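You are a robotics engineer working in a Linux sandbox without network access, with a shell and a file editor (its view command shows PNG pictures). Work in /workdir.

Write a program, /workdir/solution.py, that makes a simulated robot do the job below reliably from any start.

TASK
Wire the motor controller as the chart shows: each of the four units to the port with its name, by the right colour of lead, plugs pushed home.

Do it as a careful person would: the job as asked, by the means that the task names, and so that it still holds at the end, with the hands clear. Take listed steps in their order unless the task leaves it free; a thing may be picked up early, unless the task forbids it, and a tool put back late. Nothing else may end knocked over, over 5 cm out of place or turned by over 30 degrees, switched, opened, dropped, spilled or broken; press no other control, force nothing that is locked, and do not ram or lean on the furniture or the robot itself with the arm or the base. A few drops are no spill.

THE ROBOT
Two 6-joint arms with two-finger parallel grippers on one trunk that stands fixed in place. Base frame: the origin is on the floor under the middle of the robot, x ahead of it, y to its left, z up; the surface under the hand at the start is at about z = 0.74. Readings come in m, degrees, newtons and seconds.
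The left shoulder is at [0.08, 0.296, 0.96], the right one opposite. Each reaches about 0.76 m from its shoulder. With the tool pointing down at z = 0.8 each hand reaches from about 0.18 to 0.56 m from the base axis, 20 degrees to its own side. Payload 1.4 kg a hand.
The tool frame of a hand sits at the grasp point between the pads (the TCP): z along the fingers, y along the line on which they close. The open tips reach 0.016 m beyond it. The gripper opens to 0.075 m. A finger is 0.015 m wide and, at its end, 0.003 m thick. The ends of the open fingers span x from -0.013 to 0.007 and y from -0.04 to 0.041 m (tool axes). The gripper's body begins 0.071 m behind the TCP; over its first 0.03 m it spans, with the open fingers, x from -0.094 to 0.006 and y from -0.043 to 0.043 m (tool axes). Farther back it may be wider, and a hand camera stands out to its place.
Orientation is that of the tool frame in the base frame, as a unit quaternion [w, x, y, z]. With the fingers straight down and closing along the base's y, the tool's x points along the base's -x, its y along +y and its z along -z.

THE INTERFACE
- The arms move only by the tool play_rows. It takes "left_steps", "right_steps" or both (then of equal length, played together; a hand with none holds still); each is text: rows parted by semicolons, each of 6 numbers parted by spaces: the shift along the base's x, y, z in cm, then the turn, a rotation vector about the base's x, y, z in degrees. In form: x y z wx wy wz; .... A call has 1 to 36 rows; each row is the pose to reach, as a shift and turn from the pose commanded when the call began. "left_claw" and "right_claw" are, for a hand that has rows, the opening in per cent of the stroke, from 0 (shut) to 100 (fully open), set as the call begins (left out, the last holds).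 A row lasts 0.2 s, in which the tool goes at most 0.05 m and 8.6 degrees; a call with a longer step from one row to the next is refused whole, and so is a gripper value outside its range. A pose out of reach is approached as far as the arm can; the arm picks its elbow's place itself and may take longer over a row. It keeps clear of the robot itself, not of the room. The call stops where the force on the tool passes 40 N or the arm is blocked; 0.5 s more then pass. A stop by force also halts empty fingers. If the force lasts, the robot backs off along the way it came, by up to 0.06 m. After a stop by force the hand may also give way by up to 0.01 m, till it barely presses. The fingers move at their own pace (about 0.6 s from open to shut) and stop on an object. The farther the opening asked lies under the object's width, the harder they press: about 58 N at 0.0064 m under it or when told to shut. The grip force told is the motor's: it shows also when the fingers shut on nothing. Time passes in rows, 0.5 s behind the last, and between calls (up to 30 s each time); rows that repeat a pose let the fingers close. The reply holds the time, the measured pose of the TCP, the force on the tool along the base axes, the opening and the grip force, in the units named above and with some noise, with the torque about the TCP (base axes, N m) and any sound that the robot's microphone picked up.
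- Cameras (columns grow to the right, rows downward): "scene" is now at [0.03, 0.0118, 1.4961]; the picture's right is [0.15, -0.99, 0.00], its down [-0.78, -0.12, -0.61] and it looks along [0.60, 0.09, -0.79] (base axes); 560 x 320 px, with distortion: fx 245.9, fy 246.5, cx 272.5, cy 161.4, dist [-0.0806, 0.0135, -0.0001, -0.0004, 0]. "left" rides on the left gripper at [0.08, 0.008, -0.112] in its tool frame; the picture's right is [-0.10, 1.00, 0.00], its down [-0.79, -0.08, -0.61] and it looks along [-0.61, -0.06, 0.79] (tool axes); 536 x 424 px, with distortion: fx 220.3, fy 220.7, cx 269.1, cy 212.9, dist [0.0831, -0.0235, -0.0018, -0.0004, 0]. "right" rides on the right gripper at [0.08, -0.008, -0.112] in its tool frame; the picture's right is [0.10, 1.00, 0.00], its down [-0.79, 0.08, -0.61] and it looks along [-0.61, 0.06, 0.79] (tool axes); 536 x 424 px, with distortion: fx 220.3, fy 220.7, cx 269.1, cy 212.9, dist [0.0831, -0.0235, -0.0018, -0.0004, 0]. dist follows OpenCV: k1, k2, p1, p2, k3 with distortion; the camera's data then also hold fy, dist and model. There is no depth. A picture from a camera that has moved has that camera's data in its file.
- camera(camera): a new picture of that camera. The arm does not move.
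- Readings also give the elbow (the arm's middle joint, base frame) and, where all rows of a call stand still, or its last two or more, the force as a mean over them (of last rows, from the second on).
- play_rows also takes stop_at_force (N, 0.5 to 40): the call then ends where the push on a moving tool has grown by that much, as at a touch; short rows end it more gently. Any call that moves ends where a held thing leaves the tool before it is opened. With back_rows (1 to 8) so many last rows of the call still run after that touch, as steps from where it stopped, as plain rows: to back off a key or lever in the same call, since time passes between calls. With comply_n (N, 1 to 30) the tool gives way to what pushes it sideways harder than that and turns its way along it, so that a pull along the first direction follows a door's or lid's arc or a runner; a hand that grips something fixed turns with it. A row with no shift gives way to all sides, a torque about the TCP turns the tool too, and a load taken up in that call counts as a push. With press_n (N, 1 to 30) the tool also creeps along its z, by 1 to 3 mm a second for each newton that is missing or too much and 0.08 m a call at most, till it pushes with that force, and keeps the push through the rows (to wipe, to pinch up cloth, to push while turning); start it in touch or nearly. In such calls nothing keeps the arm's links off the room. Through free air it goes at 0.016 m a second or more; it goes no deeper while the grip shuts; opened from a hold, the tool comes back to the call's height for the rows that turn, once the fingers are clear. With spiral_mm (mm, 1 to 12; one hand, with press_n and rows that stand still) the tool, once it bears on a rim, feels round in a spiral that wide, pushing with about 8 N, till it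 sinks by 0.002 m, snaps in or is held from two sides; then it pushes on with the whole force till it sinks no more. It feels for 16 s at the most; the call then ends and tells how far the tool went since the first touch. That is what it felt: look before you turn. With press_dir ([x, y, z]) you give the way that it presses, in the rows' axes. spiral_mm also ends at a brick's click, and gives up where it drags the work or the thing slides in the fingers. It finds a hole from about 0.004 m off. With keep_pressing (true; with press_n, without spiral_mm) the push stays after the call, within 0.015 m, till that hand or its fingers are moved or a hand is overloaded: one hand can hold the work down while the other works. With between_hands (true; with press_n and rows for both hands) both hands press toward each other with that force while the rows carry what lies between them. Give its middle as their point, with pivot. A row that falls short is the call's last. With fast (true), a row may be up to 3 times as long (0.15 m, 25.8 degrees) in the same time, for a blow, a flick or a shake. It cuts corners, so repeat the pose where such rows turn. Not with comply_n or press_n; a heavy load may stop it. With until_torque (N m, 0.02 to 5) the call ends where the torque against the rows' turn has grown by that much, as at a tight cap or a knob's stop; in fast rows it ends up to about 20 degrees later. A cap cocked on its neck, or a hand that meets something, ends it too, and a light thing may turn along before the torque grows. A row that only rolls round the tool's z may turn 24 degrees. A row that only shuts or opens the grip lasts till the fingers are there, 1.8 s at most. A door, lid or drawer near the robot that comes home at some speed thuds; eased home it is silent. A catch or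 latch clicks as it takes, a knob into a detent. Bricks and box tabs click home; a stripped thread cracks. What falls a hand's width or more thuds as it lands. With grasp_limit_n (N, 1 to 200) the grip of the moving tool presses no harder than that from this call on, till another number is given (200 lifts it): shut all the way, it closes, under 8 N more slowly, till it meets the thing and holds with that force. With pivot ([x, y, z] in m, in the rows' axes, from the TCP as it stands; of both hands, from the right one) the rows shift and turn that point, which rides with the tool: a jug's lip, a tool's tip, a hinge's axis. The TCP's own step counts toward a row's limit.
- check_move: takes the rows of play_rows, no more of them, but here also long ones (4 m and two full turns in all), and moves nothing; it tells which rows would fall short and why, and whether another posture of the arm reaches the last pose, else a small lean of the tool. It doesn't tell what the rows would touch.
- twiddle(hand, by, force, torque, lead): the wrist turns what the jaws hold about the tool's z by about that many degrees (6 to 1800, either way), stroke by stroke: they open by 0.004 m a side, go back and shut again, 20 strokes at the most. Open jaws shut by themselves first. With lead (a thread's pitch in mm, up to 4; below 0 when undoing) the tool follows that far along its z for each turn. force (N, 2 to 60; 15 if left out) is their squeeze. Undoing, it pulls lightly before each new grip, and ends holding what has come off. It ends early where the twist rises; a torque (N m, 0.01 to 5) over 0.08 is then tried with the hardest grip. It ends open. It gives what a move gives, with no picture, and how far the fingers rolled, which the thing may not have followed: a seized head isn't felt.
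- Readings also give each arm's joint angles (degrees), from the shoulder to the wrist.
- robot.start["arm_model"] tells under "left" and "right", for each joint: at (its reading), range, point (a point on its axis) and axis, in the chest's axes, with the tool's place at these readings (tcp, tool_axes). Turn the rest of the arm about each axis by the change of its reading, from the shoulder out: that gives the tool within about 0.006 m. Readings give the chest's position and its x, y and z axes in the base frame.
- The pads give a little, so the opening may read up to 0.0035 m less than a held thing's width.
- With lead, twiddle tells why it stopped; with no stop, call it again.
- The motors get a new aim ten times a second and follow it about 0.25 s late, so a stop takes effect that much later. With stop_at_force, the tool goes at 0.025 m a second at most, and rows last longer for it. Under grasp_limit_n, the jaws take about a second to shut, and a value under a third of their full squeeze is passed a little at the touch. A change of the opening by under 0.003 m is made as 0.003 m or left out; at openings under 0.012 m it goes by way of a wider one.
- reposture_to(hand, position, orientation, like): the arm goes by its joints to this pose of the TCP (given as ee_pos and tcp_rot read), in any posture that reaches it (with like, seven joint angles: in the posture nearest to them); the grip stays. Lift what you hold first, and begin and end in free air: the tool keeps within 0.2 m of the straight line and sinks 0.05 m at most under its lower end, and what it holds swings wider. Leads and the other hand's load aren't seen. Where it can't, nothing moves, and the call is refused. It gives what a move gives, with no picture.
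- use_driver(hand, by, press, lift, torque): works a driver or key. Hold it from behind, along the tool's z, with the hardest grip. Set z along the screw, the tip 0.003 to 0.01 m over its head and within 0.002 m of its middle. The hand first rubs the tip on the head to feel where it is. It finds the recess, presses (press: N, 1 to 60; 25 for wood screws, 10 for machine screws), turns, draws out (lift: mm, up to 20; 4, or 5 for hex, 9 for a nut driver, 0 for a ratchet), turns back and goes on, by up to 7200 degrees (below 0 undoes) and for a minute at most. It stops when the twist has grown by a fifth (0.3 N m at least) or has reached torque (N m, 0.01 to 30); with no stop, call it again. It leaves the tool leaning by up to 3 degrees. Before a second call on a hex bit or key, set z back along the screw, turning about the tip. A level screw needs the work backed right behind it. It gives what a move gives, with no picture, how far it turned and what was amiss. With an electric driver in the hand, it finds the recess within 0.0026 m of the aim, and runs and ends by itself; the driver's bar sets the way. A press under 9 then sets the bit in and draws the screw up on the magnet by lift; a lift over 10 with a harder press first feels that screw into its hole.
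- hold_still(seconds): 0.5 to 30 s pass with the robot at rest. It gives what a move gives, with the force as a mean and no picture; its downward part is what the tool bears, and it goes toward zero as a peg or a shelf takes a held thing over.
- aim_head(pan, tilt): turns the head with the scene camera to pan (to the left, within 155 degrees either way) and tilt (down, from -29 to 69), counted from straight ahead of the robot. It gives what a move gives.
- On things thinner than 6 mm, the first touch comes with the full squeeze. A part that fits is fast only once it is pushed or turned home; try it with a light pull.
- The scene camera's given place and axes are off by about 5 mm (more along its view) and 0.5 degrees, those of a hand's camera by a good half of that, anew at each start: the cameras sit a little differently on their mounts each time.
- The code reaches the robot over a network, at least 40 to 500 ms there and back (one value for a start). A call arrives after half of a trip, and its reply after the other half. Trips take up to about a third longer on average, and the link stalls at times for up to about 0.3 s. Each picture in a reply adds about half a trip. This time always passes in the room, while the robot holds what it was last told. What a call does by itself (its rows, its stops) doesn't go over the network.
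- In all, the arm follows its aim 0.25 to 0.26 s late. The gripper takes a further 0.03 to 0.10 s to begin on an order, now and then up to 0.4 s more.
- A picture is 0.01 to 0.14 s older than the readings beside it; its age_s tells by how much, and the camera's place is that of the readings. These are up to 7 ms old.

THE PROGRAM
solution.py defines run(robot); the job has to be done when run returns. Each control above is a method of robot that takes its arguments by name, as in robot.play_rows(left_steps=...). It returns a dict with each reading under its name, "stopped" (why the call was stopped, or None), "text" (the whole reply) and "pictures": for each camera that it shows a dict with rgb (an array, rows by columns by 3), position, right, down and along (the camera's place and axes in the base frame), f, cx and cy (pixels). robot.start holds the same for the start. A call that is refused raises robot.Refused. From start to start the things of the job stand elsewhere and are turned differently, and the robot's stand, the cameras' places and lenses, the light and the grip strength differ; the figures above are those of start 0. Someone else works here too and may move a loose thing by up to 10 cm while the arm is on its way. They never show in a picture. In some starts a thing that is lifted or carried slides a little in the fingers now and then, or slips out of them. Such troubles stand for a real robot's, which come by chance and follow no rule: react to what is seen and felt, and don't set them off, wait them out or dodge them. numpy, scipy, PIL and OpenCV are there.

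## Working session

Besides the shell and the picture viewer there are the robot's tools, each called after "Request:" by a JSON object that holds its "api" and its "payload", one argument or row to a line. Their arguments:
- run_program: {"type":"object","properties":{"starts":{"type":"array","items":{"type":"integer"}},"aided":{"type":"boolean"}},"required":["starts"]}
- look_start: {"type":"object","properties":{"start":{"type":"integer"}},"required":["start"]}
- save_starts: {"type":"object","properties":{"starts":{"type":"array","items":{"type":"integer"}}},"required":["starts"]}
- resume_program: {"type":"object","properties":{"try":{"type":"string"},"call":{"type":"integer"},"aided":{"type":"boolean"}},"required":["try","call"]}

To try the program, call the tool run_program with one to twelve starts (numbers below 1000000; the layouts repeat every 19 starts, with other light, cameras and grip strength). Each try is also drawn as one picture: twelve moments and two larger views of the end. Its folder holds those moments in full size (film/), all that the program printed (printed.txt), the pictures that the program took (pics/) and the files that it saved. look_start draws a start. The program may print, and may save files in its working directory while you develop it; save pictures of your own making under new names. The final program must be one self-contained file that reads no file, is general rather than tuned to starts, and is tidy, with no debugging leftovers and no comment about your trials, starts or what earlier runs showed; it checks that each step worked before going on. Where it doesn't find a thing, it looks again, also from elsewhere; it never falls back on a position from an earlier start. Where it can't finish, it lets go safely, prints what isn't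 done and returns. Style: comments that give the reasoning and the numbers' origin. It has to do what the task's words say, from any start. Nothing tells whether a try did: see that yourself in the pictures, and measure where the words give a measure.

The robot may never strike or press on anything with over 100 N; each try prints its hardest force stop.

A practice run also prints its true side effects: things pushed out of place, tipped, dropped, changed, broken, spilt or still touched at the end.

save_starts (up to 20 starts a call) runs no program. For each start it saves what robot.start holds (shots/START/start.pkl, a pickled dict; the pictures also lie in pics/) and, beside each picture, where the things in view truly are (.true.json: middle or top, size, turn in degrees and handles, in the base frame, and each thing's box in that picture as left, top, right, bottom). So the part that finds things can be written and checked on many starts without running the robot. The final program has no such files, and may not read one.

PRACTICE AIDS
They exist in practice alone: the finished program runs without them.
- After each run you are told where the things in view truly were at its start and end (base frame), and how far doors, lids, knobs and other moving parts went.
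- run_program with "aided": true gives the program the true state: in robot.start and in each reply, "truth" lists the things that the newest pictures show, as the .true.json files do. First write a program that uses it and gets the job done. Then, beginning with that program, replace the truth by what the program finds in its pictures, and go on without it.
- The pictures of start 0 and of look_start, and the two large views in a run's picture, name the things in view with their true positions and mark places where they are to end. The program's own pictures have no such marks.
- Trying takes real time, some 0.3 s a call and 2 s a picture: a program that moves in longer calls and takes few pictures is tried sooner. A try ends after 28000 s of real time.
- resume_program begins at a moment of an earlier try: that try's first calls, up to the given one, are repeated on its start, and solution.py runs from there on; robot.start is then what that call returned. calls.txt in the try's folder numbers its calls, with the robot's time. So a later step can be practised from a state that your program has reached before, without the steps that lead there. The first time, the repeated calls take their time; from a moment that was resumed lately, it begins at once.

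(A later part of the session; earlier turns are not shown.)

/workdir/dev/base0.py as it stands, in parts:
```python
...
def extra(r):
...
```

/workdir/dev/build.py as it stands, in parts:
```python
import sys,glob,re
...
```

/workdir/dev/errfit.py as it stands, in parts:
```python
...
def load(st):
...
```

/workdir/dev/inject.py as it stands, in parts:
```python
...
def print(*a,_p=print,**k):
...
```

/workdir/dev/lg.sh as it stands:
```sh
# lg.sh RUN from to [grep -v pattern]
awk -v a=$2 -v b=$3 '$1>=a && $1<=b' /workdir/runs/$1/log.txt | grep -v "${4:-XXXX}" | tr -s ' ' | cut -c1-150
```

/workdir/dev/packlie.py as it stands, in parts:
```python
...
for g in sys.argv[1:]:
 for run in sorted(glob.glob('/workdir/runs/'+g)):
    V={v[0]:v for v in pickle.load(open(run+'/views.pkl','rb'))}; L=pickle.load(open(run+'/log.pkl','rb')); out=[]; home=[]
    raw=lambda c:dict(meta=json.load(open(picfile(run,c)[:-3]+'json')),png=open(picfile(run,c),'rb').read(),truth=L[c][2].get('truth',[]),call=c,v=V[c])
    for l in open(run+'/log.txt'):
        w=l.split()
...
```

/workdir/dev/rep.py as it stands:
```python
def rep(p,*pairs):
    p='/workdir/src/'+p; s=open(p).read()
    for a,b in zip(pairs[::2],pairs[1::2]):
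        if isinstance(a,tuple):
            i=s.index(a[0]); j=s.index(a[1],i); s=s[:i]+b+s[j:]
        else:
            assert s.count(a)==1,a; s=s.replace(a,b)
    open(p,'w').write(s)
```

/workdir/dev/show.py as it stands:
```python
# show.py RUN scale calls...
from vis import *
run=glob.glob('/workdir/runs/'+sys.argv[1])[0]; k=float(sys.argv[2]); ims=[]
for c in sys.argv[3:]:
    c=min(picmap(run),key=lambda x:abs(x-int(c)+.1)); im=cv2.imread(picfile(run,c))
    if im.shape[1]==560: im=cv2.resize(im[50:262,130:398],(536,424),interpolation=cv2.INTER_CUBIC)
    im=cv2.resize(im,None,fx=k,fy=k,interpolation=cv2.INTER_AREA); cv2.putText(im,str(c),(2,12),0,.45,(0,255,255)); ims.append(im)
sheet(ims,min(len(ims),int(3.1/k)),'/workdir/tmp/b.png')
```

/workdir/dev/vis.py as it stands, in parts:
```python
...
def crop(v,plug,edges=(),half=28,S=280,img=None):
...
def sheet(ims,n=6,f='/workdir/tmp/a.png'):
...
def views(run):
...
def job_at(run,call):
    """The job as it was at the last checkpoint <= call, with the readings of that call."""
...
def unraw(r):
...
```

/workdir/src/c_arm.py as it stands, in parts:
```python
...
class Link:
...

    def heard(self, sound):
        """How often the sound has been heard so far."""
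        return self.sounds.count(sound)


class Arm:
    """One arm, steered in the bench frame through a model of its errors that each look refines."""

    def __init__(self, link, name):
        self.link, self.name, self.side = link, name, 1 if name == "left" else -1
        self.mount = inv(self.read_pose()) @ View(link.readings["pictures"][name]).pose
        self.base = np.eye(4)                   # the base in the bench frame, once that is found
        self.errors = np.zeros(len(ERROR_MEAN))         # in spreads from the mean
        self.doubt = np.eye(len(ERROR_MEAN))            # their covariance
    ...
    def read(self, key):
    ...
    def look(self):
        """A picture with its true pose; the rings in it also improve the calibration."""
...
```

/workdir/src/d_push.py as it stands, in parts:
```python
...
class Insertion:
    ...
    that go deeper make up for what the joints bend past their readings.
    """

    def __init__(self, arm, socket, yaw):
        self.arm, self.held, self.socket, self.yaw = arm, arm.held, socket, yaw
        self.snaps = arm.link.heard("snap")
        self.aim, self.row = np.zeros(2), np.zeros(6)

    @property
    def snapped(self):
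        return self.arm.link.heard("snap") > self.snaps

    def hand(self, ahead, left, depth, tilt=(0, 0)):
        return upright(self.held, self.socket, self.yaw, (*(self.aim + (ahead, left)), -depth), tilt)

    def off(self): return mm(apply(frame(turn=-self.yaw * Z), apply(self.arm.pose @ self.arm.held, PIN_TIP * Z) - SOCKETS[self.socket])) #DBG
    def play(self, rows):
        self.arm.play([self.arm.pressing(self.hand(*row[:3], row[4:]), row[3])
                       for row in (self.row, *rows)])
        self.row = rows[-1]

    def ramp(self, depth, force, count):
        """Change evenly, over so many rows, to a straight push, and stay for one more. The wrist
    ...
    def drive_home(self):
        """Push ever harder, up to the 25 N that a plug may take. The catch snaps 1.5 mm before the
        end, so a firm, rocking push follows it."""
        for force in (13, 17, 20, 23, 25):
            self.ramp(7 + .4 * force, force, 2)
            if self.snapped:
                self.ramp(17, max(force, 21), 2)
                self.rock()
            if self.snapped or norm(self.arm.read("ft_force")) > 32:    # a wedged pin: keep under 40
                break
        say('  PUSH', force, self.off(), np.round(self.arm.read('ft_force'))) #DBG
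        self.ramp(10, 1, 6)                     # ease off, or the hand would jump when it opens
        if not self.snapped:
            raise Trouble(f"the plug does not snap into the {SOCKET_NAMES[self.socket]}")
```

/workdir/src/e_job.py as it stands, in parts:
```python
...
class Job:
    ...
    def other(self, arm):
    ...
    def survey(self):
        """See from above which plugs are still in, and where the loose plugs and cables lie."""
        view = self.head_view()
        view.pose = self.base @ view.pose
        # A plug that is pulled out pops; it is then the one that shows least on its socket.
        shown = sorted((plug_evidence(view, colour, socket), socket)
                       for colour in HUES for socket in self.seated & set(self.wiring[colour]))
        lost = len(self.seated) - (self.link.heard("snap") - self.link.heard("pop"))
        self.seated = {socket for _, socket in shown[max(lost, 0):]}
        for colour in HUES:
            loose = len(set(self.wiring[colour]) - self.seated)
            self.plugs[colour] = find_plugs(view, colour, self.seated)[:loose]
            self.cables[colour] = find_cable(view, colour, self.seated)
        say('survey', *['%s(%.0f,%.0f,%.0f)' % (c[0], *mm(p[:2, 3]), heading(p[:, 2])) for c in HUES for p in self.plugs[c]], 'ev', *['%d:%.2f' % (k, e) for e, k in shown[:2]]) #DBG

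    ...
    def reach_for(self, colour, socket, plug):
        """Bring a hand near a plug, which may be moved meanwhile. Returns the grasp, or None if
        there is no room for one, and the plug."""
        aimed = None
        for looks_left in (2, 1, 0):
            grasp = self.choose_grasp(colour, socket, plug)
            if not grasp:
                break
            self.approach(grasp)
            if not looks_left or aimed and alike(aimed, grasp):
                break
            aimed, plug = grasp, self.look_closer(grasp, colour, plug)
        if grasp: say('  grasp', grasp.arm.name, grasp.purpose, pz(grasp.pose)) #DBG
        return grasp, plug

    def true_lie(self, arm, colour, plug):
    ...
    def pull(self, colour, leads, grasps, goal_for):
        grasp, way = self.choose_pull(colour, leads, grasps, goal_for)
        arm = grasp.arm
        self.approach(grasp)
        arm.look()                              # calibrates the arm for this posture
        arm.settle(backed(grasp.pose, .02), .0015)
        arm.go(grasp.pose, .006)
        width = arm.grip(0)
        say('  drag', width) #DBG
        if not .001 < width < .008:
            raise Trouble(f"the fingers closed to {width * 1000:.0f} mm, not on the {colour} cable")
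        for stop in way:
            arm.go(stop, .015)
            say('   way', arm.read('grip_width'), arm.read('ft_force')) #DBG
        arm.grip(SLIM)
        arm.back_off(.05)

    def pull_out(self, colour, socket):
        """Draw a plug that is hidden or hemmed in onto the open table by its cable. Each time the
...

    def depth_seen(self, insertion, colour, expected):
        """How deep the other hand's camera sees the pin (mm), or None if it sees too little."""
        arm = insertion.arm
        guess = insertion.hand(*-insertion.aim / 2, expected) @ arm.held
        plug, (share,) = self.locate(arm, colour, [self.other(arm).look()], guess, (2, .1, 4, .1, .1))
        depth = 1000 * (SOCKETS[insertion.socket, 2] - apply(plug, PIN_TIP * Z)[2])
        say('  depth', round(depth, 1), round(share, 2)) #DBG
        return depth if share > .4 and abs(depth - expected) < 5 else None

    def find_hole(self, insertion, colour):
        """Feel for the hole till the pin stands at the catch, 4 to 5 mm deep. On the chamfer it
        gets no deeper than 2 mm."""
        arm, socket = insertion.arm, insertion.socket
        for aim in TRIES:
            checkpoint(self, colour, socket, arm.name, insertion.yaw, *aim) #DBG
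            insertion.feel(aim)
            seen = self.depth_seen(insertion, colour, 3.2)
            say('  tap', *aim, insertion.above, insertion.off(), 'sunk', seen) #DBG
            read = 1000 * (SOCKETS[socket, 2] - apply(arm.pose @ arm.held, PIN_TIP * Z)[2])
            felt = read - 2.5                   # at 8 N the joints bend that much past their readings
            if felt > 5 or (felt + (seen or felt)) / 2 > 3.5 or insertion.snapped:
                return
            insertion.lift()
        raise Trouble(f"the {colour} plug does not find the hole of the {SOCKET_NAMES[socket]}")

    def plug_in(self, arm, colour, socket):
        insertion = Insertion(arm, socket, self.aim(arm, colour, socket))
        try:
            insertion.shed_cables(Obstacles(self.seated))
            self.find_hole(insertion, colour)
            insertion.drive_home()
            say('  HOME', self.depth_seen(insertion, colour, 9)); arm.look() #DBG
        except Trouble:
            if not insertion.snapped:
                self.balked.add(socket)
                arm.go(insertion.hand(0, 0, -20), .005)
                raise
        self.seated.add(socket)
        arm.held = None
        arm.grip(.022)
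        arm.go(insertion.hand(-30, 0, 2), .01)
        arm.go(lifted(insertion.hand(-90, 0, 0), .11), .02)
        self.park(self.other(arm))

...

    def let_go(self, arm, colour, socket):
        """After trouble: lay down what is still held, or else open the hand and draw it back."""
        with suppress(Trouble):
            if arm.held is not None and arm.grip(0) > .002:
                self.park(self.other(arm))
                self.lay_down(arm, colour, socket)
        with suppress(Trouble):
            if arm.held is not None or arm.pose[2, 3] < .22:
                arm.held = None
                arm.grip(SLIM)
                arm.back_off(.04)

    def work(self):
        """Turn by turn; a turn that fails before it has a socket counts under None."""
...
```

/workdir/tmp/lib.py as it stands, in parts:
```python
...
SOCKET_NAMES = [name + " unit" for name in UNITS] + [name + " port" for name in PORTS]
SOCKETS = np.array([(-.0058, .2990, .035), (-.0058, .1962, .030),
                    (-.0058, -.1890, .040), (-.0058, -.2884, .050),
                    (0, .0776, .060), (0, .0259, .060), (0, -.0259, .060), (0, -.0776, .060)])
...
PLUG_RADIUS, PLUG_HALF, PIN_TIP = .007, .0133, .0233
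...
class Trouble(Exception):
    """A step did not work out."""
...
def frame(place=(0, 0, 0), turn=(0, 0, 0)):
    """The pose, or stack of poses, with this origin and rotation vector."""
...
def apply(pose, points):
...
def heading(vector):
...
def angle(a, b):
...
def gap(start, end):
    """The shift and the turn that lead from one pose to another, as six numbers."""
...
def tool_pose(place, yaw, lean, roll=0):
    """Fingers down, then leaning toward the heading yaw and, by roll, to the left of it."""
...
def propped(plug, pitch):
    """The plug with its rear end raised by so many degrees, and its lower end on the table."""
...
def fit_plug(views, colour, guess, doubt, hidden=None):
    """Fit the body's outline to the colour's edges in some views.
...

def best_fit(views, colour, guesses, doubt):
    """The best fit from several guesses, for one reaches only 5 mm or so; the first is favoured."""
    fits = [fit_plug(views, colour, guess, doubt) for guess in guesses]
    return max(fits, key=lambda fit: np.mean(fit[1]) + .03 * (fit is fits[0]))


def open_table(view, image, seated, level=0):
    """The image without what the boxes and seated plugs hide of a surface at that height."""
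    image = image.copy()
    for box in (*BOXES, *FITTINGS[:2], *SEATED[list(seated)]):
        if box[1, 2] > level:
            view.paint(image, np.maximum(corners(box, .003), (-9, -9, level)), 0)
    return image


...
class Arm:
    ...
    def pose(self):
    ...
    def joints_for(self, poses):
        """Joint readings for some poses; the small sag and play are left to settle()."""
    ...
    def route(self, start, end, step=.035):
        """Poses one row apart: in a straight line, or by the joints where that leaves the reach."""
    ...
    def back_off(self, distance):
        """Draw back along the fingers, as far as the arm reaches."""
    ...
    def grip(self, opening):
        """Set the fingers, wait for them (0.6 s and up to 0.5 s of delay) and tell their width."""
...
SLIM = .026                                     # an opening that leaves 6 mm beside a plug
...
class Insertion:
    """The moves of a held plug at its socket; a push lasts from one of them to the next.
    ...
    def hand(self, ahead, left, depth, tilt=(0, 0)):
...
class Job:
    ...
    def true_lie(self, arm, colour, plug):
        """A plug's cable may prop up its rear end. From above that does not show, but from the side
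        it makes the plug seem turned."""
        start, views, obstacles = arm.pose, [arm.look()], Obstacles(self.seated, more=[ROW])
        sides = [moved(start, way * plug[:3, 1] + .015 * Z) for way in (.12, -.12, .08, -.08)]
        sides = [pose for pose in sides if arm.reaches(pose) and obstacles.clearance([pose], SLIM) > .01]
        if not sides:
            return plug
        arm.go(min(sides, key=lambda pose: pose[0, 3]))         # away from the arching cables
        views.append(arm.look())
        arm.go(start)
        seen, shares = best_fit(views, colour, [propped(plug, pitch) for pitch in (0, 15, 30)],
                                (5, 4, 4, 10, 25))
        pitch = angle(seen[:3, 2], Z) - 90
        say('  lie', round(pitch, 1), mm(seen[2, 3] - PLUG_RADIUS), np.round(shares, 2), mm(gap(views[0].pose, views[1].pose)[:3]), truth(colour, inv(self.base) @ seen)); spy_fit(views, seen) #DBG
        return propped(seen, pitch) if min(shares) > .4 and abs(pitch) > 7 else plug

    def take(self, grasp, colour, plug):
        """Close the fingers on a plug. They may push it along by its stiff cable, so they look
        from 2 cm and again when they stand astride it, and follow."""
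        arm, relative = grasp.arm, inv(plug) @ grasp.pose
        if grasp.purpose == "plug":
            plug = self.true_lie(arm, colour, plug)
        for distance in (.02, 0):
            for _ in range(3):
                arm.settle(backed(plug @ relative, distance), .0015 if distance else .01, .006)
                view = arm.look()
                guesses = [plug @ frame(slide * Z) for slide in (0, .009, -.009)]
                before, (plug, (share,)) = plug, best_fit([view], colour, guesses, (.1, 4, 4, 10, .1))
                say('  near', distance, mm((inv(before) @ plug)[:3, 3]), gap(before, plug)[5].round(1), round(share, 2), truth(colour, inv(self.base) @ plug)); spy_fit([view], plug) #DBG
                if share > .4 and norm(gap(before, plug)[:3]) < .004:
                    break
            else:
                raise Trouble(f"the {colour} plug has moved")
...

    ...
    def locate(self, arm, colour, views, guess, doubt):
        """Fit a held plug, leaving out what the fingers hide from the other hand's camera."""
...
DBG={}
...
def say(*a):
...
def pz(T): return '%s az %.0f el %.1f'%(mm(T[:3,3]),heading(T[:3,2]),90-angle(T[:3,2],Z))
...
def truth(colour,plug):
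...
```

```bash
cd /workdir/dev && cat > /tmp/ed.py <<'E'
from rep import rep
rep('b_vision.py','''def open_table(''','''def fit_pitch(views, colour, plug):
    """How steeply a plug on the table points down. Each of two views tells a plane that holds its
    axis; the body's roll is unknown, so it is drawn face on, and as near as its width asks."""
    normals = []
    for view in views:
        face_on = frame(turn=heading(-apply(inv(plug), view.pose[:3, 3])) * Z)
        guesses = [propped(plug, pitch) @ face_on for pitch in (0, 25)]
        seen, (share,) = best_fit(view, colour, guesses, (20, 4, 4, 15, .1))
        DBG.setdefault('sh', []).append(round(float(share), 2)) #DBG
        if share < .6:
            return 0
        normals.append(np.cross(seen[:3, 2], gap(view.pose, seen)[:3]))
    axis = np.cross(*normals)
    return angle(axis * (axis @ plug[:3, 2]), Z) - 90


def open_table(''',
('def best_fit','def fit_pitch'),'''def best_fit(view, colour, guesses, doubt):
    """The best fit from several guesses, for one reaches only 5 mm or so; the first is favoured."""
    fits = [fit_plug([view], colour, guess, doubt) for guess in guesses]
    return max(fits, key=lambda fit: fit[1][0] + .03 * (fit is fits[0]))


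''')
rep('e_job.py',('        seen, shares = best_fit(views','    def take(self'),'''        pitch = fit_pitch(views, colour, plug)
        say('  lie', round(pitch, 1), DBG.pop('sh'), truth(colour, inv(self.base) @ plug)) #DBG
        return propped(plug, pitch) if 4 < abs(pitch) < 45 else plug    # it is good to a degree

''','best_fit([view], colour, guesses','best_fit(view, colour, guesses')
E
python - < /tmp/ed.py; python build.py lib; cat > t_lie.py <<'E'
from vis import *
R=[];N=[]
for f in sorted(glob.glob('/workdir/data/lie/*.pkl')):
  for a in pickle.load(open(f,'rb')):
    vs=[unraw(r) for r in a['views']]; R.append((a['true'],fit_pitch(vs,a['colour'],a['plug']),min(DBG.pop('sh')))); N.append(a['name'])
R=np.array(R); ok=abs(R[:,0])<3; print(len(R),R[ok].mean(0),R[ok].std(0))
for n,r in zip(N,R):
    if abs(r[:2]).max()>3 or r[2]<.8: print(n,r.round(1),end=' | ')
E
python t_lie.py; cat > t_home.py <<'E'
from vis import *
import lib; lib.spy_fit=lambda *a:0
R=[];ims=[]
for run in sorted(glob.glob('/workdir/runs/'+sys.argv[1])):
    V=views(run)
    for l in open(run+'/log.txt'):
        w=l.split()
        if w[1:2]==['HOME']:
            c=int(w[0]); job,ex=job_at(run,c); arm=job.arms[ex[2]=='right']; col,k=ex[:2]; ins=Insertion(arm,k,ex[3]); h,o=V[c](),V[c+1]()
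            g=ins.hand(0,0,9)@arm.held; D=lambda p:1000*(SOCKETS[k,2]-apply(p,PIN_TIP*Z)[2]); row=[]
            for vs in ([h],[o]):
                p,s=job.locate(arm,col,vs,g,(2,2,4,.1,.1)); row+=[D(p),s[0]]
            R.append(row)
            if min(row[0],row[2])<8.3 or float(w[2].replace('None','0'))<8:
                print(run[-7:],c,col,k,w[2][:4],np.round(row,1),list(h.rings),list(o.rings)); ims+=[crop(v,ins.hand(0,0,10)@arm.held,half=220*.035/norm(v.pose[:3,3]-p[:3,3]),S=160) for v in (h,o)]
R=np.array(R); print(R.mean(0),R.std(0)); sheet(ims[:20],10)
E
python t_home.py '042*'
```

```text
83 [-0.0125 -0.4655  0.9809] [0.1111 0.6728 0.0356]
039:45:16 [27.  25.3  1. ] | 040:29:11 [26.  27.6  1. ] | 042:64:320 [21.  14.8  0.9] | start59 403 red 4 10.2 [10.4  1.   7.7  0.8] [] []
start60 146 green 2 5.06 [ 4.5  0.9 10.   0.8] [] []
start60 425 red 3 7.65 [6.5 1.  9.7 0.8] [] []
start61 707 red 4 10.3 [10.7  1.   6.6  0.6] [] []
start63 154 green 2 6.67 [ 7.6  0.9 10.7  0.9] [] []
start63 352 blue 7 8.39 [ 8.   1.  11.2  0.7] [] []
start63 441 red 3 7.42 [ 8.3  0.8 10.7  0.9] [] []
start65 145 green 2 8.86 [ 8.3  0.8 10.2  0.8] [] []
start66 247 yellow 5 9.58 [10.   1.   6.8  0.6] [4] []
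start66 426 red 4 9.89 [9.9 1.  4.6 0.6] [] []
[9.6509 0.9344 9.8687 0.7558] [1.0006 0.0718 1.0114 0.1265]
```

View /workdir/tmp/a.png

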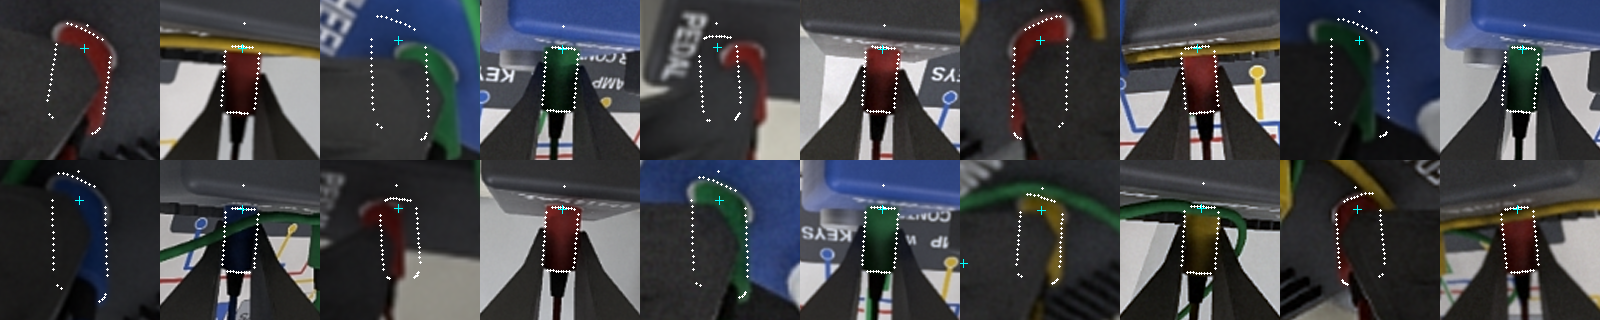

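```bash
cd /workdir/dev && cat > /tmp/t.py <<'E'
import glob,re
for run in sorted(glob.glob('/workdir/runs/0[2-4][2-9]_*/log.txt')):
    if run[14:17] not in ('027','029','032','033','034','042'): continue
    for turn in open(run).read().split(' == ')[1:]:
        m=re.search(r'(\d+)   ring',turn)
        if m and re.search(r'\n%s +look . \[\] '%m[1],turn):
            taps=[(round(-float(a.split()[-1])-2.5,1),b[:4]) for a,b in re.findall(r'tap .*\[(.*?)\] sunk (\S+)',turn)]
            print(' '.join('%s/%s'%t for t in taps),'ok' if 'snap' in turn and 'not snap' not in turn else 'NO',end=' | ')
E
python - < /tmp/t.py; cat > /tmp/ed.py <<'E'
from rep import rep
rep('c_arm.py',('    def heard(self','class Arm:'),'''    @property
    def latched(self):
        """How many plugs have snapped in and not popped out again."""
        return self.sounds.count("snap") - self.sounds.count("pop")


''')
rep('d_push.py','self.snaps = arm.link.heard("snap")','self.latched = arm.link.latched',
'return self.arm.link.heard("snap") > self.snaps','return self.arm.link.latched > self.latched',
'''{SOCKET_NAMES[self.socket]}")
''','''{SOCKET_NAMES[self.socket]}")

    def unplug(self):
        for force in (-8, -12, -16, -20, -24):
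            if self.snapped:
                self.ramp(7 + .4 * force, force, 2)
''')
rep('e_job.py','(self.link.heard("snap") - self.link.heard("pop"))','self.link.latched',
('    def depth_seen','    def find_hole'),'''    def depth_seen(self, insertion, colour, expected, watcher):
        """How deep a hand's camera sees the pin (mm), or None if it sees too little."""
        arm = insertion.arm
        guess = insertion.hand(*-insertion.aim / 2, expected) @ arm.held
        doubt = (.1, 2, 4, .1, .1) if watcher is arm else (2, .1, 4, .1, .1)
        plug, (share,) = self.locate(arm, colour, [watcher.look()], guess, doubt)
        depth = insertion.depth(plug)
        say('  depth', round(depth, 1), round(share, 2)) #DBG
        return depth if share > .4 and abs(depth - expected) < 5 else None

''',
'seen = self.depth_seen(insertion, colour, 3.2)','seen = self.depth_seen(insertion, colour, 3.2, self.other(arm))',
("            read = 1000 * (SOCKETS","            if felt > 5"),'''            # At 8 N the joints bend 2.5 mm past their readings.
            felt = insertion.depth(arm.pose @ arm.held) - 2.5
''',
"'sunk', seen) #DBG","'sunk', seen and round(seen, 1)) #DBG",
'''            say('  HOME', self.depth_seen(insertion, colour, 9)); arm.look() #DBG
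''','''            self.check_seat(insertion, colour)
''',
'''    def plug_in(self''','''    def check_seat(self, insertion, colour):
        """With a cable under its shoulder a plug may snap and yet stand 4 mm high. One camera can
        be that far off, so the plug comes out again only if both say so."""
        if all((self.depth_seen(insertion, colour, 8, arm) or 10) < 7.5 for arm in self.arms):
            insertion.unplug()
            raise Trouble(f"the {colour} plug stands high in the {SOCKET_NAMES[insertion.socket]}")

    def plug_in(self''')
rep('d_push.py','''    def off(self)''','''    def depth(self, plug):
        return 1000 * (SOCKETS[self.socket, 2] - apply(plug, PIN_TIP * Z)[2])

    def off(self)''')
E
python - < /tmp/ed.py; cat > ../tmp/body.py <<'E'
colour,socket,name,yaw=extra[:4]; arm=job.arms[name=='right']; dh=Insertion.drive_home; aim=Job.aim
def bad(self):
    self.ramp(16.2,23,6)
    for t in (3,3,4):
        if not self.snapped: self.play([(*self.row[:4],t*np.sin(a),t*np.cos(a)) for a in np.radians(np.arange(0,361,45))])
    self.ramp(10,1,6); Insertion.drive_home=dh; Job.aim=aim
Insertion.drive_home=bad; Job.aim=lambda *a:yaw
try: job.plug_in(arm,colour,socket)
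except Trouble as t: say('TROUBLE',t); job.let_go(arm,colour,socket)
job.turns.clear(); job.failures.clear(); DBG['turns']=4; job.work()
E
python mkres.py ../tmp/body.py 034_start50:797
```

```text
6.0/5.6 ok | 4.3/5.3 ok | 5.5/5.7 ok | 4.9/5.2 ok | 6.3/2.3 ok | 5.6/4.5 ok | 4.5/5.3 ok | 5.5/4.3 ok | 5.6/4.0 ok | 4.2/2.4 6.0/3.6 ok | 5.2/6.1 ok | 4.9/6.1 ok | 6.5/5.5 ok | 6.1/5.2 ok |  NO |  NO | 6.2/4.3 ok | 7.5/9.3 NO | 6.9/6.1 ok | 9.2/5.7 NO | 9.2/-2.9 NO | 4.9/7.1 NO | 5.3/5.9 NO | 5.9/5.9 ok | 5.8/5.6 ok | 5.6/4.55 ok | 7.2/6.69 ok | 5.9/6.33 ok | 5.7/0.54 ok | 5.2/3.18 ok | 6.1/5.98 ok | 4.5/0.95 7.7/None ok | 8.1/None ok | 6.2/4.59 ok | 5.5/3.78 ok | 1572 lines
resume 034_start50 795
```

Request:
{"api": "resume_program", "payload": {
  "try": "034_start50",
  "call": 795,
  "aided": true
}}

```text
start 50: the program ran to its end; ended at 1910 s after 132 calls; force stops 2, the hardest at 56 N; side effects: none; picture: runs/043_start50/film.png
truly, at the start (base frame, m): yellow lead middle [0.405, 0.047, 0.743]; yellow plug middle [0.4, 0.312, 0.747], turned 173.0 degrees; yellow plug middle [0.409, -0.217, 0.747], turned 9.0 degrees; red lead middle [0.299, -0.016, 0.743]; red plug middle [0.313, 0.249, 0.747], turned 169.0 degrees; red plug middle [0.286, -0.28, 0.747], turned 5.0 degrees; blue lead middle [0.351, 0.032, 0.743]; blue plug middle [0.356, 0.297, 0.747], turned 7.0 degrees; blue plug middle [0.347, -0.233, 0.747], turned 171.0 degrees; green lead middle [0.441, 0.04, 0.743]; green plug middle [0.441, 0.305, 0.747], turned 8.0 degrees; green plug middle [0.441, -0.225, 0.747], turned 8.0 degrees
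truly, at the end (base frame, m): yellow lead middle [0.608, 0.177, 0.867]; yellow plug middle [0.527, 0.31, 0.79], turned -30.0 degrees; yellow plug middle [0.533, 0.036, 0.815], turned -152.0 degrees; red lead middle [0.575, -0.109, 0.883]; red plug middle [0.533, 0.088, 0.816], turned -24.0 degrees; red plug middle [0.527, -0.28, 0.805], turned 152.0 degrees; blue lead middle [0.477, 0.06, 0.797]; blue plug middle [0.527, 0.207, 0.785], turned -56.0 degrees; blue plug middle [0.533, -0.068, 0.815], turned -119.0 degrees; green lead middle [0.489, -0.069, 0.818]; green plug middle [0.533, -0.016, 0.816], turned -33.0 degrees; green plug middle [0.527, -0.18, 0.796], turned -75.0 degrees
Setback: stopped in row 15 (right hand): the force on the tool passed its limit at 40 N (the readings are from after the stop); the commanded pose is now the measured one.
All eight plugs are home.
```

```bash
cd /workdir/dev && cp ../tmp/final_v1.py ../solution.py; sh lg.sh 043_start50 0 999 'look\|fit\|see\|near\|down\|held\|yaw\|grasp'
```

```text
11 depth 6.3 0.8
11 tap 0.7 0 [ 0. -0.1 0.6] [-4. 0.2 -8.7] sunk 6.3
17 depth 6.7 0.88
18 depth 7.2 0.62
19 TROUBLE the blue plug stands high in the KEYS port
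21 lay [-115. -150. 8.] az -75 el 0.0 0.015
34 survey b(-116,-152,-97) ev 2:0.50 6:0.52
34 == blue KEYS port
34 SWEEP - 0 1 2 3 4 5 6
75 SWEPT
75 pinch right [ 4.4 -97.1 74.4] az 34 el -78.0 180.2 [-112. -108.7 45. ]
82 drag 0.0026
83 way 0.0026 [-0.4, -0.5, -2.3]
84 way 0.0026 [4.2, 2.1, -1.3]
85 way 0.0026 [-0.1, -0.4, 2.3]
88 ! play_rows stopped in row 15 (right hand): the force on the tool passed its limit at 40 N (the readings are from after the stop); the commanded po
88 TROUBLE stopped in row 15 (right hand): the force on the tool passed its limit at 40 N (the readings are from after the stop); the commanded pose i
93 survey b(-116,-152,-98) ev 6:0.50 2:0.52
93 == blue KEYS port
100 lie -0.9 [1.0, 1.0] TRUE [-3. 2. 1.] tilt 90
112 ring [[-0.1, -0.1], [0.1, 0.0]]
120 depth -2.2 0.88
120 tap 0.7 0 [1.1 0.1 0.6] [ -1.9 1.5 -10.2] sunk None
121 ! play_rows None snap
123 PUSH 13 [ -9.4 1.7 -23.8] [-2. -1. 22.]
125 depth 10.4 0.96
132 survey ev 6:0.49 2:0.51
132 END []
132 real s 431 cpu 17
```

```bash
cd /workdir/dev && python - <<'E'
from vis import *
run='/workdir/runs/043_start50'; L=pickle.load(open(run+'/log.pkl','rb'))
for i in range(84,93):
    r=L[i][2]
    if 'right_ft_force' in r: print(i,L[i][0],pz(job_at(run,i)[0].arms[1].pose),r['right_grip_width'],r['right_ft_force'],r['time'],len(L[i][1].get('right_steps','').split(';')))
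E
ls ../runs/043_start50/film; python show.py 043_start50 .75 34 78 93 120
```

```text
84 play_rows [-109.7 -109.8  157.1] az 35 el -77.7 0.0026 [4.2, 2.1, -1.3] 1806.2 9
85 play_rows [-112.2 -108.8   46.9] az 33 el -78.0 0.0026 [-0.1, -0.4, 2.3] 1809.0 9
86 play_rows [-113.9 -109.9   45.3] az 33 el -78.1 0.0257 [0.6, 0.3, 0.1] 1810.9 4
87 play_rows [-121.8 -114.6   93.5] az 32 el -78.1 0.0257 [1.0, 0.7, -2.3] 1813.0 6
88 play_rows [-142.1 -286.3  192.2] az 24 el -59.9 0.0257 [-2.4, 0.3, -0.8] 1816.9 25
89 play_rows [-142.6 -286.4  192. ] az 24 el -60.0 0.0257 [-2.7, 0.0, -1.2] 1818.5 4
90 play_rows [-160.3 -295.6  226. ] az 23 el -60.4 0.0257 [2.1, 1.4, 0.1] 1820.4 5
91 play_rows [-283.  -528.8  261.5] az -39 el -79.8 0.0257 [-2.9, 2.2, -2.8] 1824.0 13
92 aim_head [-283.  -528.8  261.5] az -39 el -79.8 0.0257 [-2.5, 2.4, -1.9] 1825.5 1
00_0s.png
01_52s.png
02_113s.png
03_185s.png
04_295s.png
05_476s.png
06_725s.png
07_895s.png
08_1114s.png
09_1370s.png
10_1716s.png
11_1910s.png
```

View /workdir/tmp/b.png

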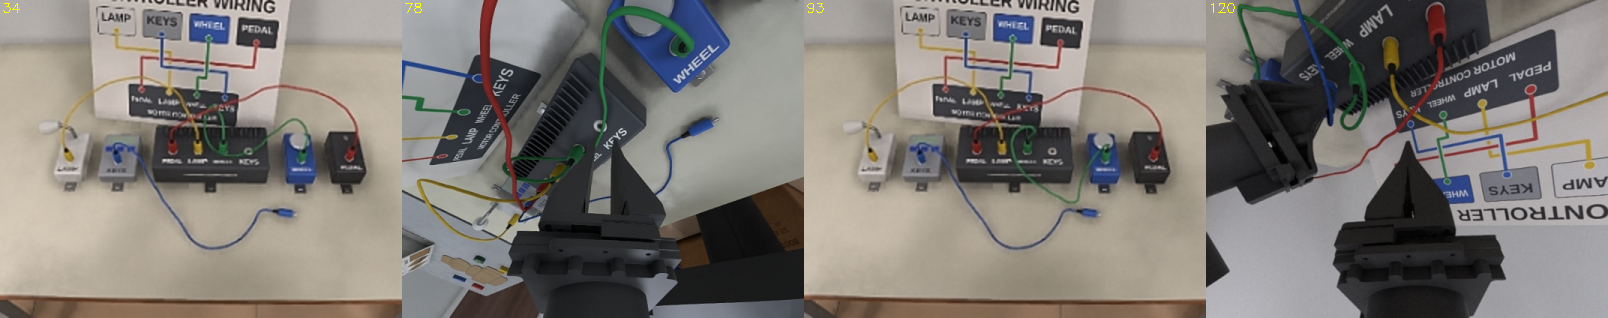

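```bash
cd /workdir/dev && python - <<'E'
from vis import *
run='/workdir/runs/043_start50'; L=pickle.load(open(run+'/log.pkl','rb'))
for i in (87,88,90,91): print(i,L[i][2]['right_joint angles'],L[i][2]['right_elbow'])
j,_=job_at(run,87); arm=j.arms[1]; goal=arm.base @ tool_pose((.25, .52 * arm.side, 1), 40 * arm.side, 10)
print(arm.joints_for(arm.route(arm.pose,goal)).round()[::3]); print(L[88][1]['right_steps'].split(';')[::3])
E
grep -n "" ../runs/043_start50/calls.txt | grep -i "force" | cut -c1-200 | tail -3; grep -h "force on the tool" ../runs/0*/log.txt | grep -c TROUBLE
```

```text
87 [35.1, 25.6, 0.0, 108.2, 34.9, 89.0, -88.3] [0.17, -0.2232, 1.198]
88 [2.8, -3.1, 0.0, 120.2, 35.3, 78.7, -37.3] [0.066, -0.2999, 1.2239]
90 [1.5, -8.0, 0.0, 116.6, 44.3, 78.7, -38.6] [0.0429, -0.3001, 1.221]
91 [-48.5, 5.1, 0.0, 92.1, 72.9, 88.5, -9.4] [0.0888, -0.3331, 1.2232]
[[ 35.  26. 108.  35.  89. -88.]
 [ 30.  18. 115.  36.  90. -73.]
 [ 24.   9. 120.  39.  91. -59.]
 [ 15.   2. 122.  43.  91. -48.]
 [  4.  -3. 122.  49.  91. -38.]
 [ -9.  -5. 118.  54.  90. -31.]
 [-23.  -4. 113.  60.  90. -24.]
 [-36.  -0. 104.  66.  89. -17.]
 [-48.   6.  92.  73.  89.  -9.]]
['-0.647 -1.720 0.725 0.700 0.055 -6.715', ' -2.586 -6.883 2.903 2.826 0.223 -26.865', ' -4.521 -12.052 5.081 4.996 0.398 -47.019', ' -6.450 -17.231 7.256 7.220 0.583 -67.173', ' -8.373 -22.423 9.423 9.502 0.781 -87.325', ' -10.295 -27.632 11.579 11.839 0.996 -107.472', ' -12.227 -32.858 13.722 14.219 1.239 -127.615', ' -14.176 -38.091 15.852 16.626 1.531 -147.755', ' -15.485 -41.578 17.267 18.244 1.766 -161.181']
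7
```

```bash
cd /workdir/dev && cat > /tmp/ed.py <<'E'
from rep import rep
rep('e_job.py','''        arm.grip(SLIM)
        arm.back_off(.05)
''','''        arm.grip(SLIM)
        arm.back_off(.15)                       # far, as the cable may spring up between the fingers
''','or 10) < 7.5','or 10) < 8.2')
E
python - < /tmp/ed.py; sh lg.sh 042_start61 400 620 'look\|yaw\|ring\|way\|SWEP' | sed 's/ev .*//; s/TRUE.*tilt/t/; s/r([^)]*) //g'; python show.py 042_start61 .5 405 418 425 483 493 499 500 512 562 615 770 825
```

```text
407 survey b(-73,-84,-86) 
407 == blue KEYS port
409 see [-70. -84.3 7. ] az 94 el -0.0 [0.74]
410 grasp right move [-71.8 -98.5 19.2] az 56 el -70.9
414 near 0.02 [ 0. -7.6 -0.5] 1.1 0.47 t 90
416 near 0.02 [0. 0.4 0.4] 0.1 0.73 t 90
418 near 0 [ 0. -0.1 -0. ] 1.3 0.61 t 90
418 down [-1.8 -2. 0.8]
419 TROUBLE the fingers closed to 3 mm, not on the blue plug
424 survey b(-61,-83,-71) 
424 == blue KEYS port
424 SWEEP - 0 1 2 5 6
463 pinch right [-76.8 -18.1 14.3] az 10 el -78.0 259.7 [-173.3 32.8 47.5]
473 drag 0.0019
481 survey b(-171,-35,-82) 
481 == blue KEYS port
483 see [-167.6 -37. 7.1] az -83 el 0.0 [0.77]
484 grasp right plug [-172.3 -33. 19.5] az -48 el -57.7
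488 lie 8.4 1.2 [1. 0.72] [-75.7 -8.7 12.1] t 90
491 near 0.02 [-0. -0. -0.6] -1.2 0.8 t 90
493 near 0 [-0. 0.3 0.8] 1.2 0.77 t 90
493 down [-0.7 2.8 2.1]
494 held 0.0118 [-0.2 0. 16.9] az 0 el 26.6
500 fit [ 0. -1.1 0.7] [0.9 0. ] [0.64] t 8
500 fit [ 2.1 -0.4 0.3] [-0. -0.] [0.62 0.44] t 8
500 fit [-0.2 0. -0.1] [-0.1 -4.3] [0.62 0.64] t 8
507 ! play_rows stopped in row 1 (right hand): the held thing left the tool; the commanded pose is now the measured one None
508 TROUBLE stopped in row 1 (right hand): the held thing left the tool; the commanded pose is now the measured one
518 survey 
518 == blue KEYS port
518 SWEEP - 0 1 2 5 6
560 survey 
560 == blue KEYS port
560 SWEEP - 0 1 2 5 6
599 pinch left [122.2 144.2 24.5] az -21 el -61.1 230.3 [-179.3 127.2 46.1]
608 drag 0.0
608 TROUBLE the fingers closed to 0 mm, not on the blue cable
614 survey 
614 == blue KEYS port
614 SWEEP - 0 1 2 5 6
```

View /workdir/tmp/b.png

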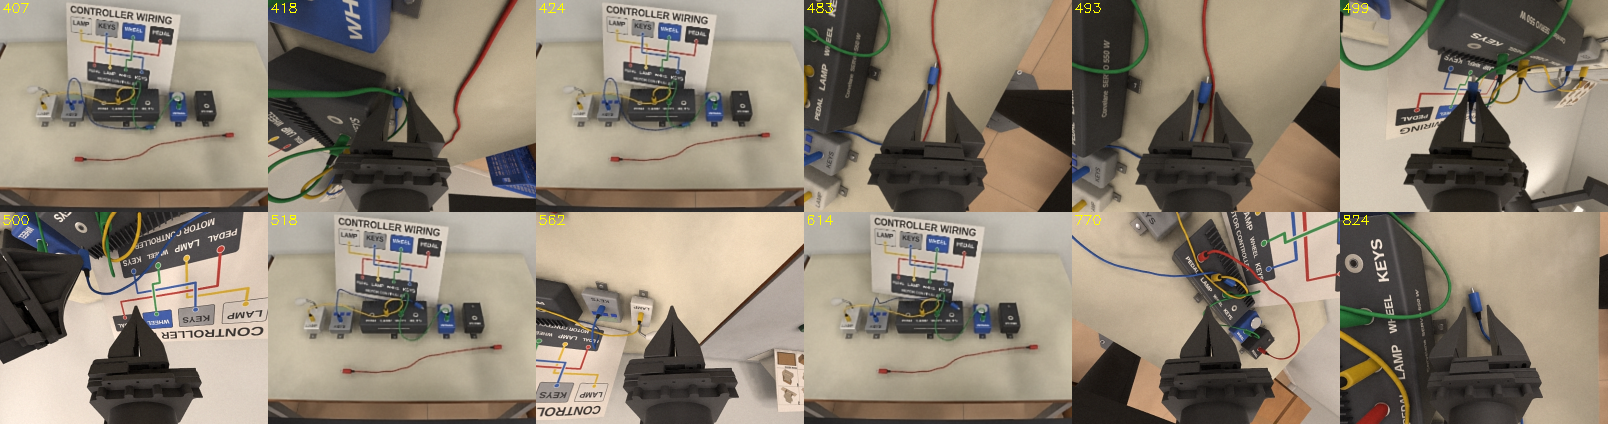

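```bash
cd /workdir/dev && cat > t_held.py <<'E'
import glob,re,sys,numpy as np
R=[]
for run in sorted(glob.glob('/workdir/runs/0*/log.txt')):
    if run[14:17]<'027' or run[14:17] in('035','036','037','043'): continue
    for turn in open(run).read().split(' == ')[1:]:
        m=re.search(r'held (\S+) \[(.*?)\] az \S+ el (\S+)',turn)
        if m and ' yaw ' in turn and 'inject' not in turn:
            x,_,z=map(float,m[2].split()); el=np.radians(float(m[3])); past=(-3-x)*-np.sin(el)+(16-z)*np.cos(el)
            t=re.search('TROUBLE (.*)',turn); R.append((round(past,1),float(m[1]),run[14:-8],turn.count(' tap '),t[1][-45:-15] if t else ''))
R.sort(); print(len(R))
for lo,hi in ((-9,2),(2,3),(3,4),(4,5),(5,6),(6,7),(7,20)): S=[r for r in R if lo<=r[0]<hi]; print(lo,hi,len(S),sum(bool(r[4]) for r in S))
for r in R:
    if r[0]<3 or r[1]<.013: print(r)
E
python t_held.py
```

```text
365
-9 2 8 3
2 3 16 2
3 4 18 3
4 5 38 7
5 6 61 5
6 7 158 12
7 20 66 1
(np.float64(0.4), 0.0118, '042_start61', 0, 'l; the commanded pose is now t')
(np.float64(0.9), 0.0124, '033_start25', 1, '')
(np.float64(1.7), 0.0134, '029_start25', 1, '')
(np.float64(1.7), 0.0135, '033_start19', 1, '')
(np.float64(1.8), 0.012, '029_start30', 0, 'e green plug is not where the ')
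(np.float64(1.9), 0.0132, '034_start43', 0, 'the red plug is not where the ')
(np.float64(1.9), 0.0137, '034_start45', 1, '')
(np.float64(1.9), 0.0138, '027_start2', 1, '')
(np.float64(2.0), 0.0136, '042_start59', 1, '')
(np.float64(2.0), 0.0145, '034_start50', 1, '')
(np.float64(2.1), 0.0133, '027_start32', 1, '); the commanded pose is now t')
(np.float64(2.2), 0.0135, '033_start23', 1, '')
(np.float64(2.2), 0.0138, '029_start29', 1, '')
(np.float64(2.2), 0.0139, '027_start28', 1, '')
(np.float64(2.3), 0.0135, '042_start58', 1, '')
(np.float64(2.4), 0.014, '033_start19', 1, '')
(np.float64(2.5), 0.013, '029_start35', 1, '')
(np.float64(2.5), 0.0144, '034_start22', 1, '')
(np.float64(2.5), 0.0145, '034_start43', 1, '')
(np.float64(2.6), 0.0137, '034_start29', 1, '')
(np.float64(2.7), 0.0137, '034_start45', 1, 'd; the commanded pose is now t')
(np.float64(2.8), 0.0138, '027_start31', 1, '')
(np.float64(2.9), 0.0133, '027_start37', 1, '')
(np.float64(2.9), 0.0134, '027_start24', 1, '')
```

```bash
cd /workdir/dev && cat > /tmp/ed.py <<'E'
from rep import rep
rep('e_job.py',('        if grasp:\n            self.take(','    def let_go'),'''        if not grasp:
            return self.pull_out(colour, socket)
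        self.take(grasp, colour, plug)
        # Full pads read 13 mm; less means that only their tips hold it, so a better lie is tried.
        firm = grasp.arm.read("grip_width") > .0125 or len(self.laid[socket]) > 2
        step = self.plug_in if grasp.purpose == "plug" and firm else self.lay_down
        return step(grasp.arm, colour, socket)

''')
E
python - < /tmp/ed.py; python build.py; rm -rf ../runs/0[01][0-9]_*/pics ../runs/02[0-9]_*/pics; df -h /workdir | tail -1; cp -r ../src ../tmp/src_v2a
```

```text
1560 lines
/dev/vda        252G  4.6G   77G   6% /
```

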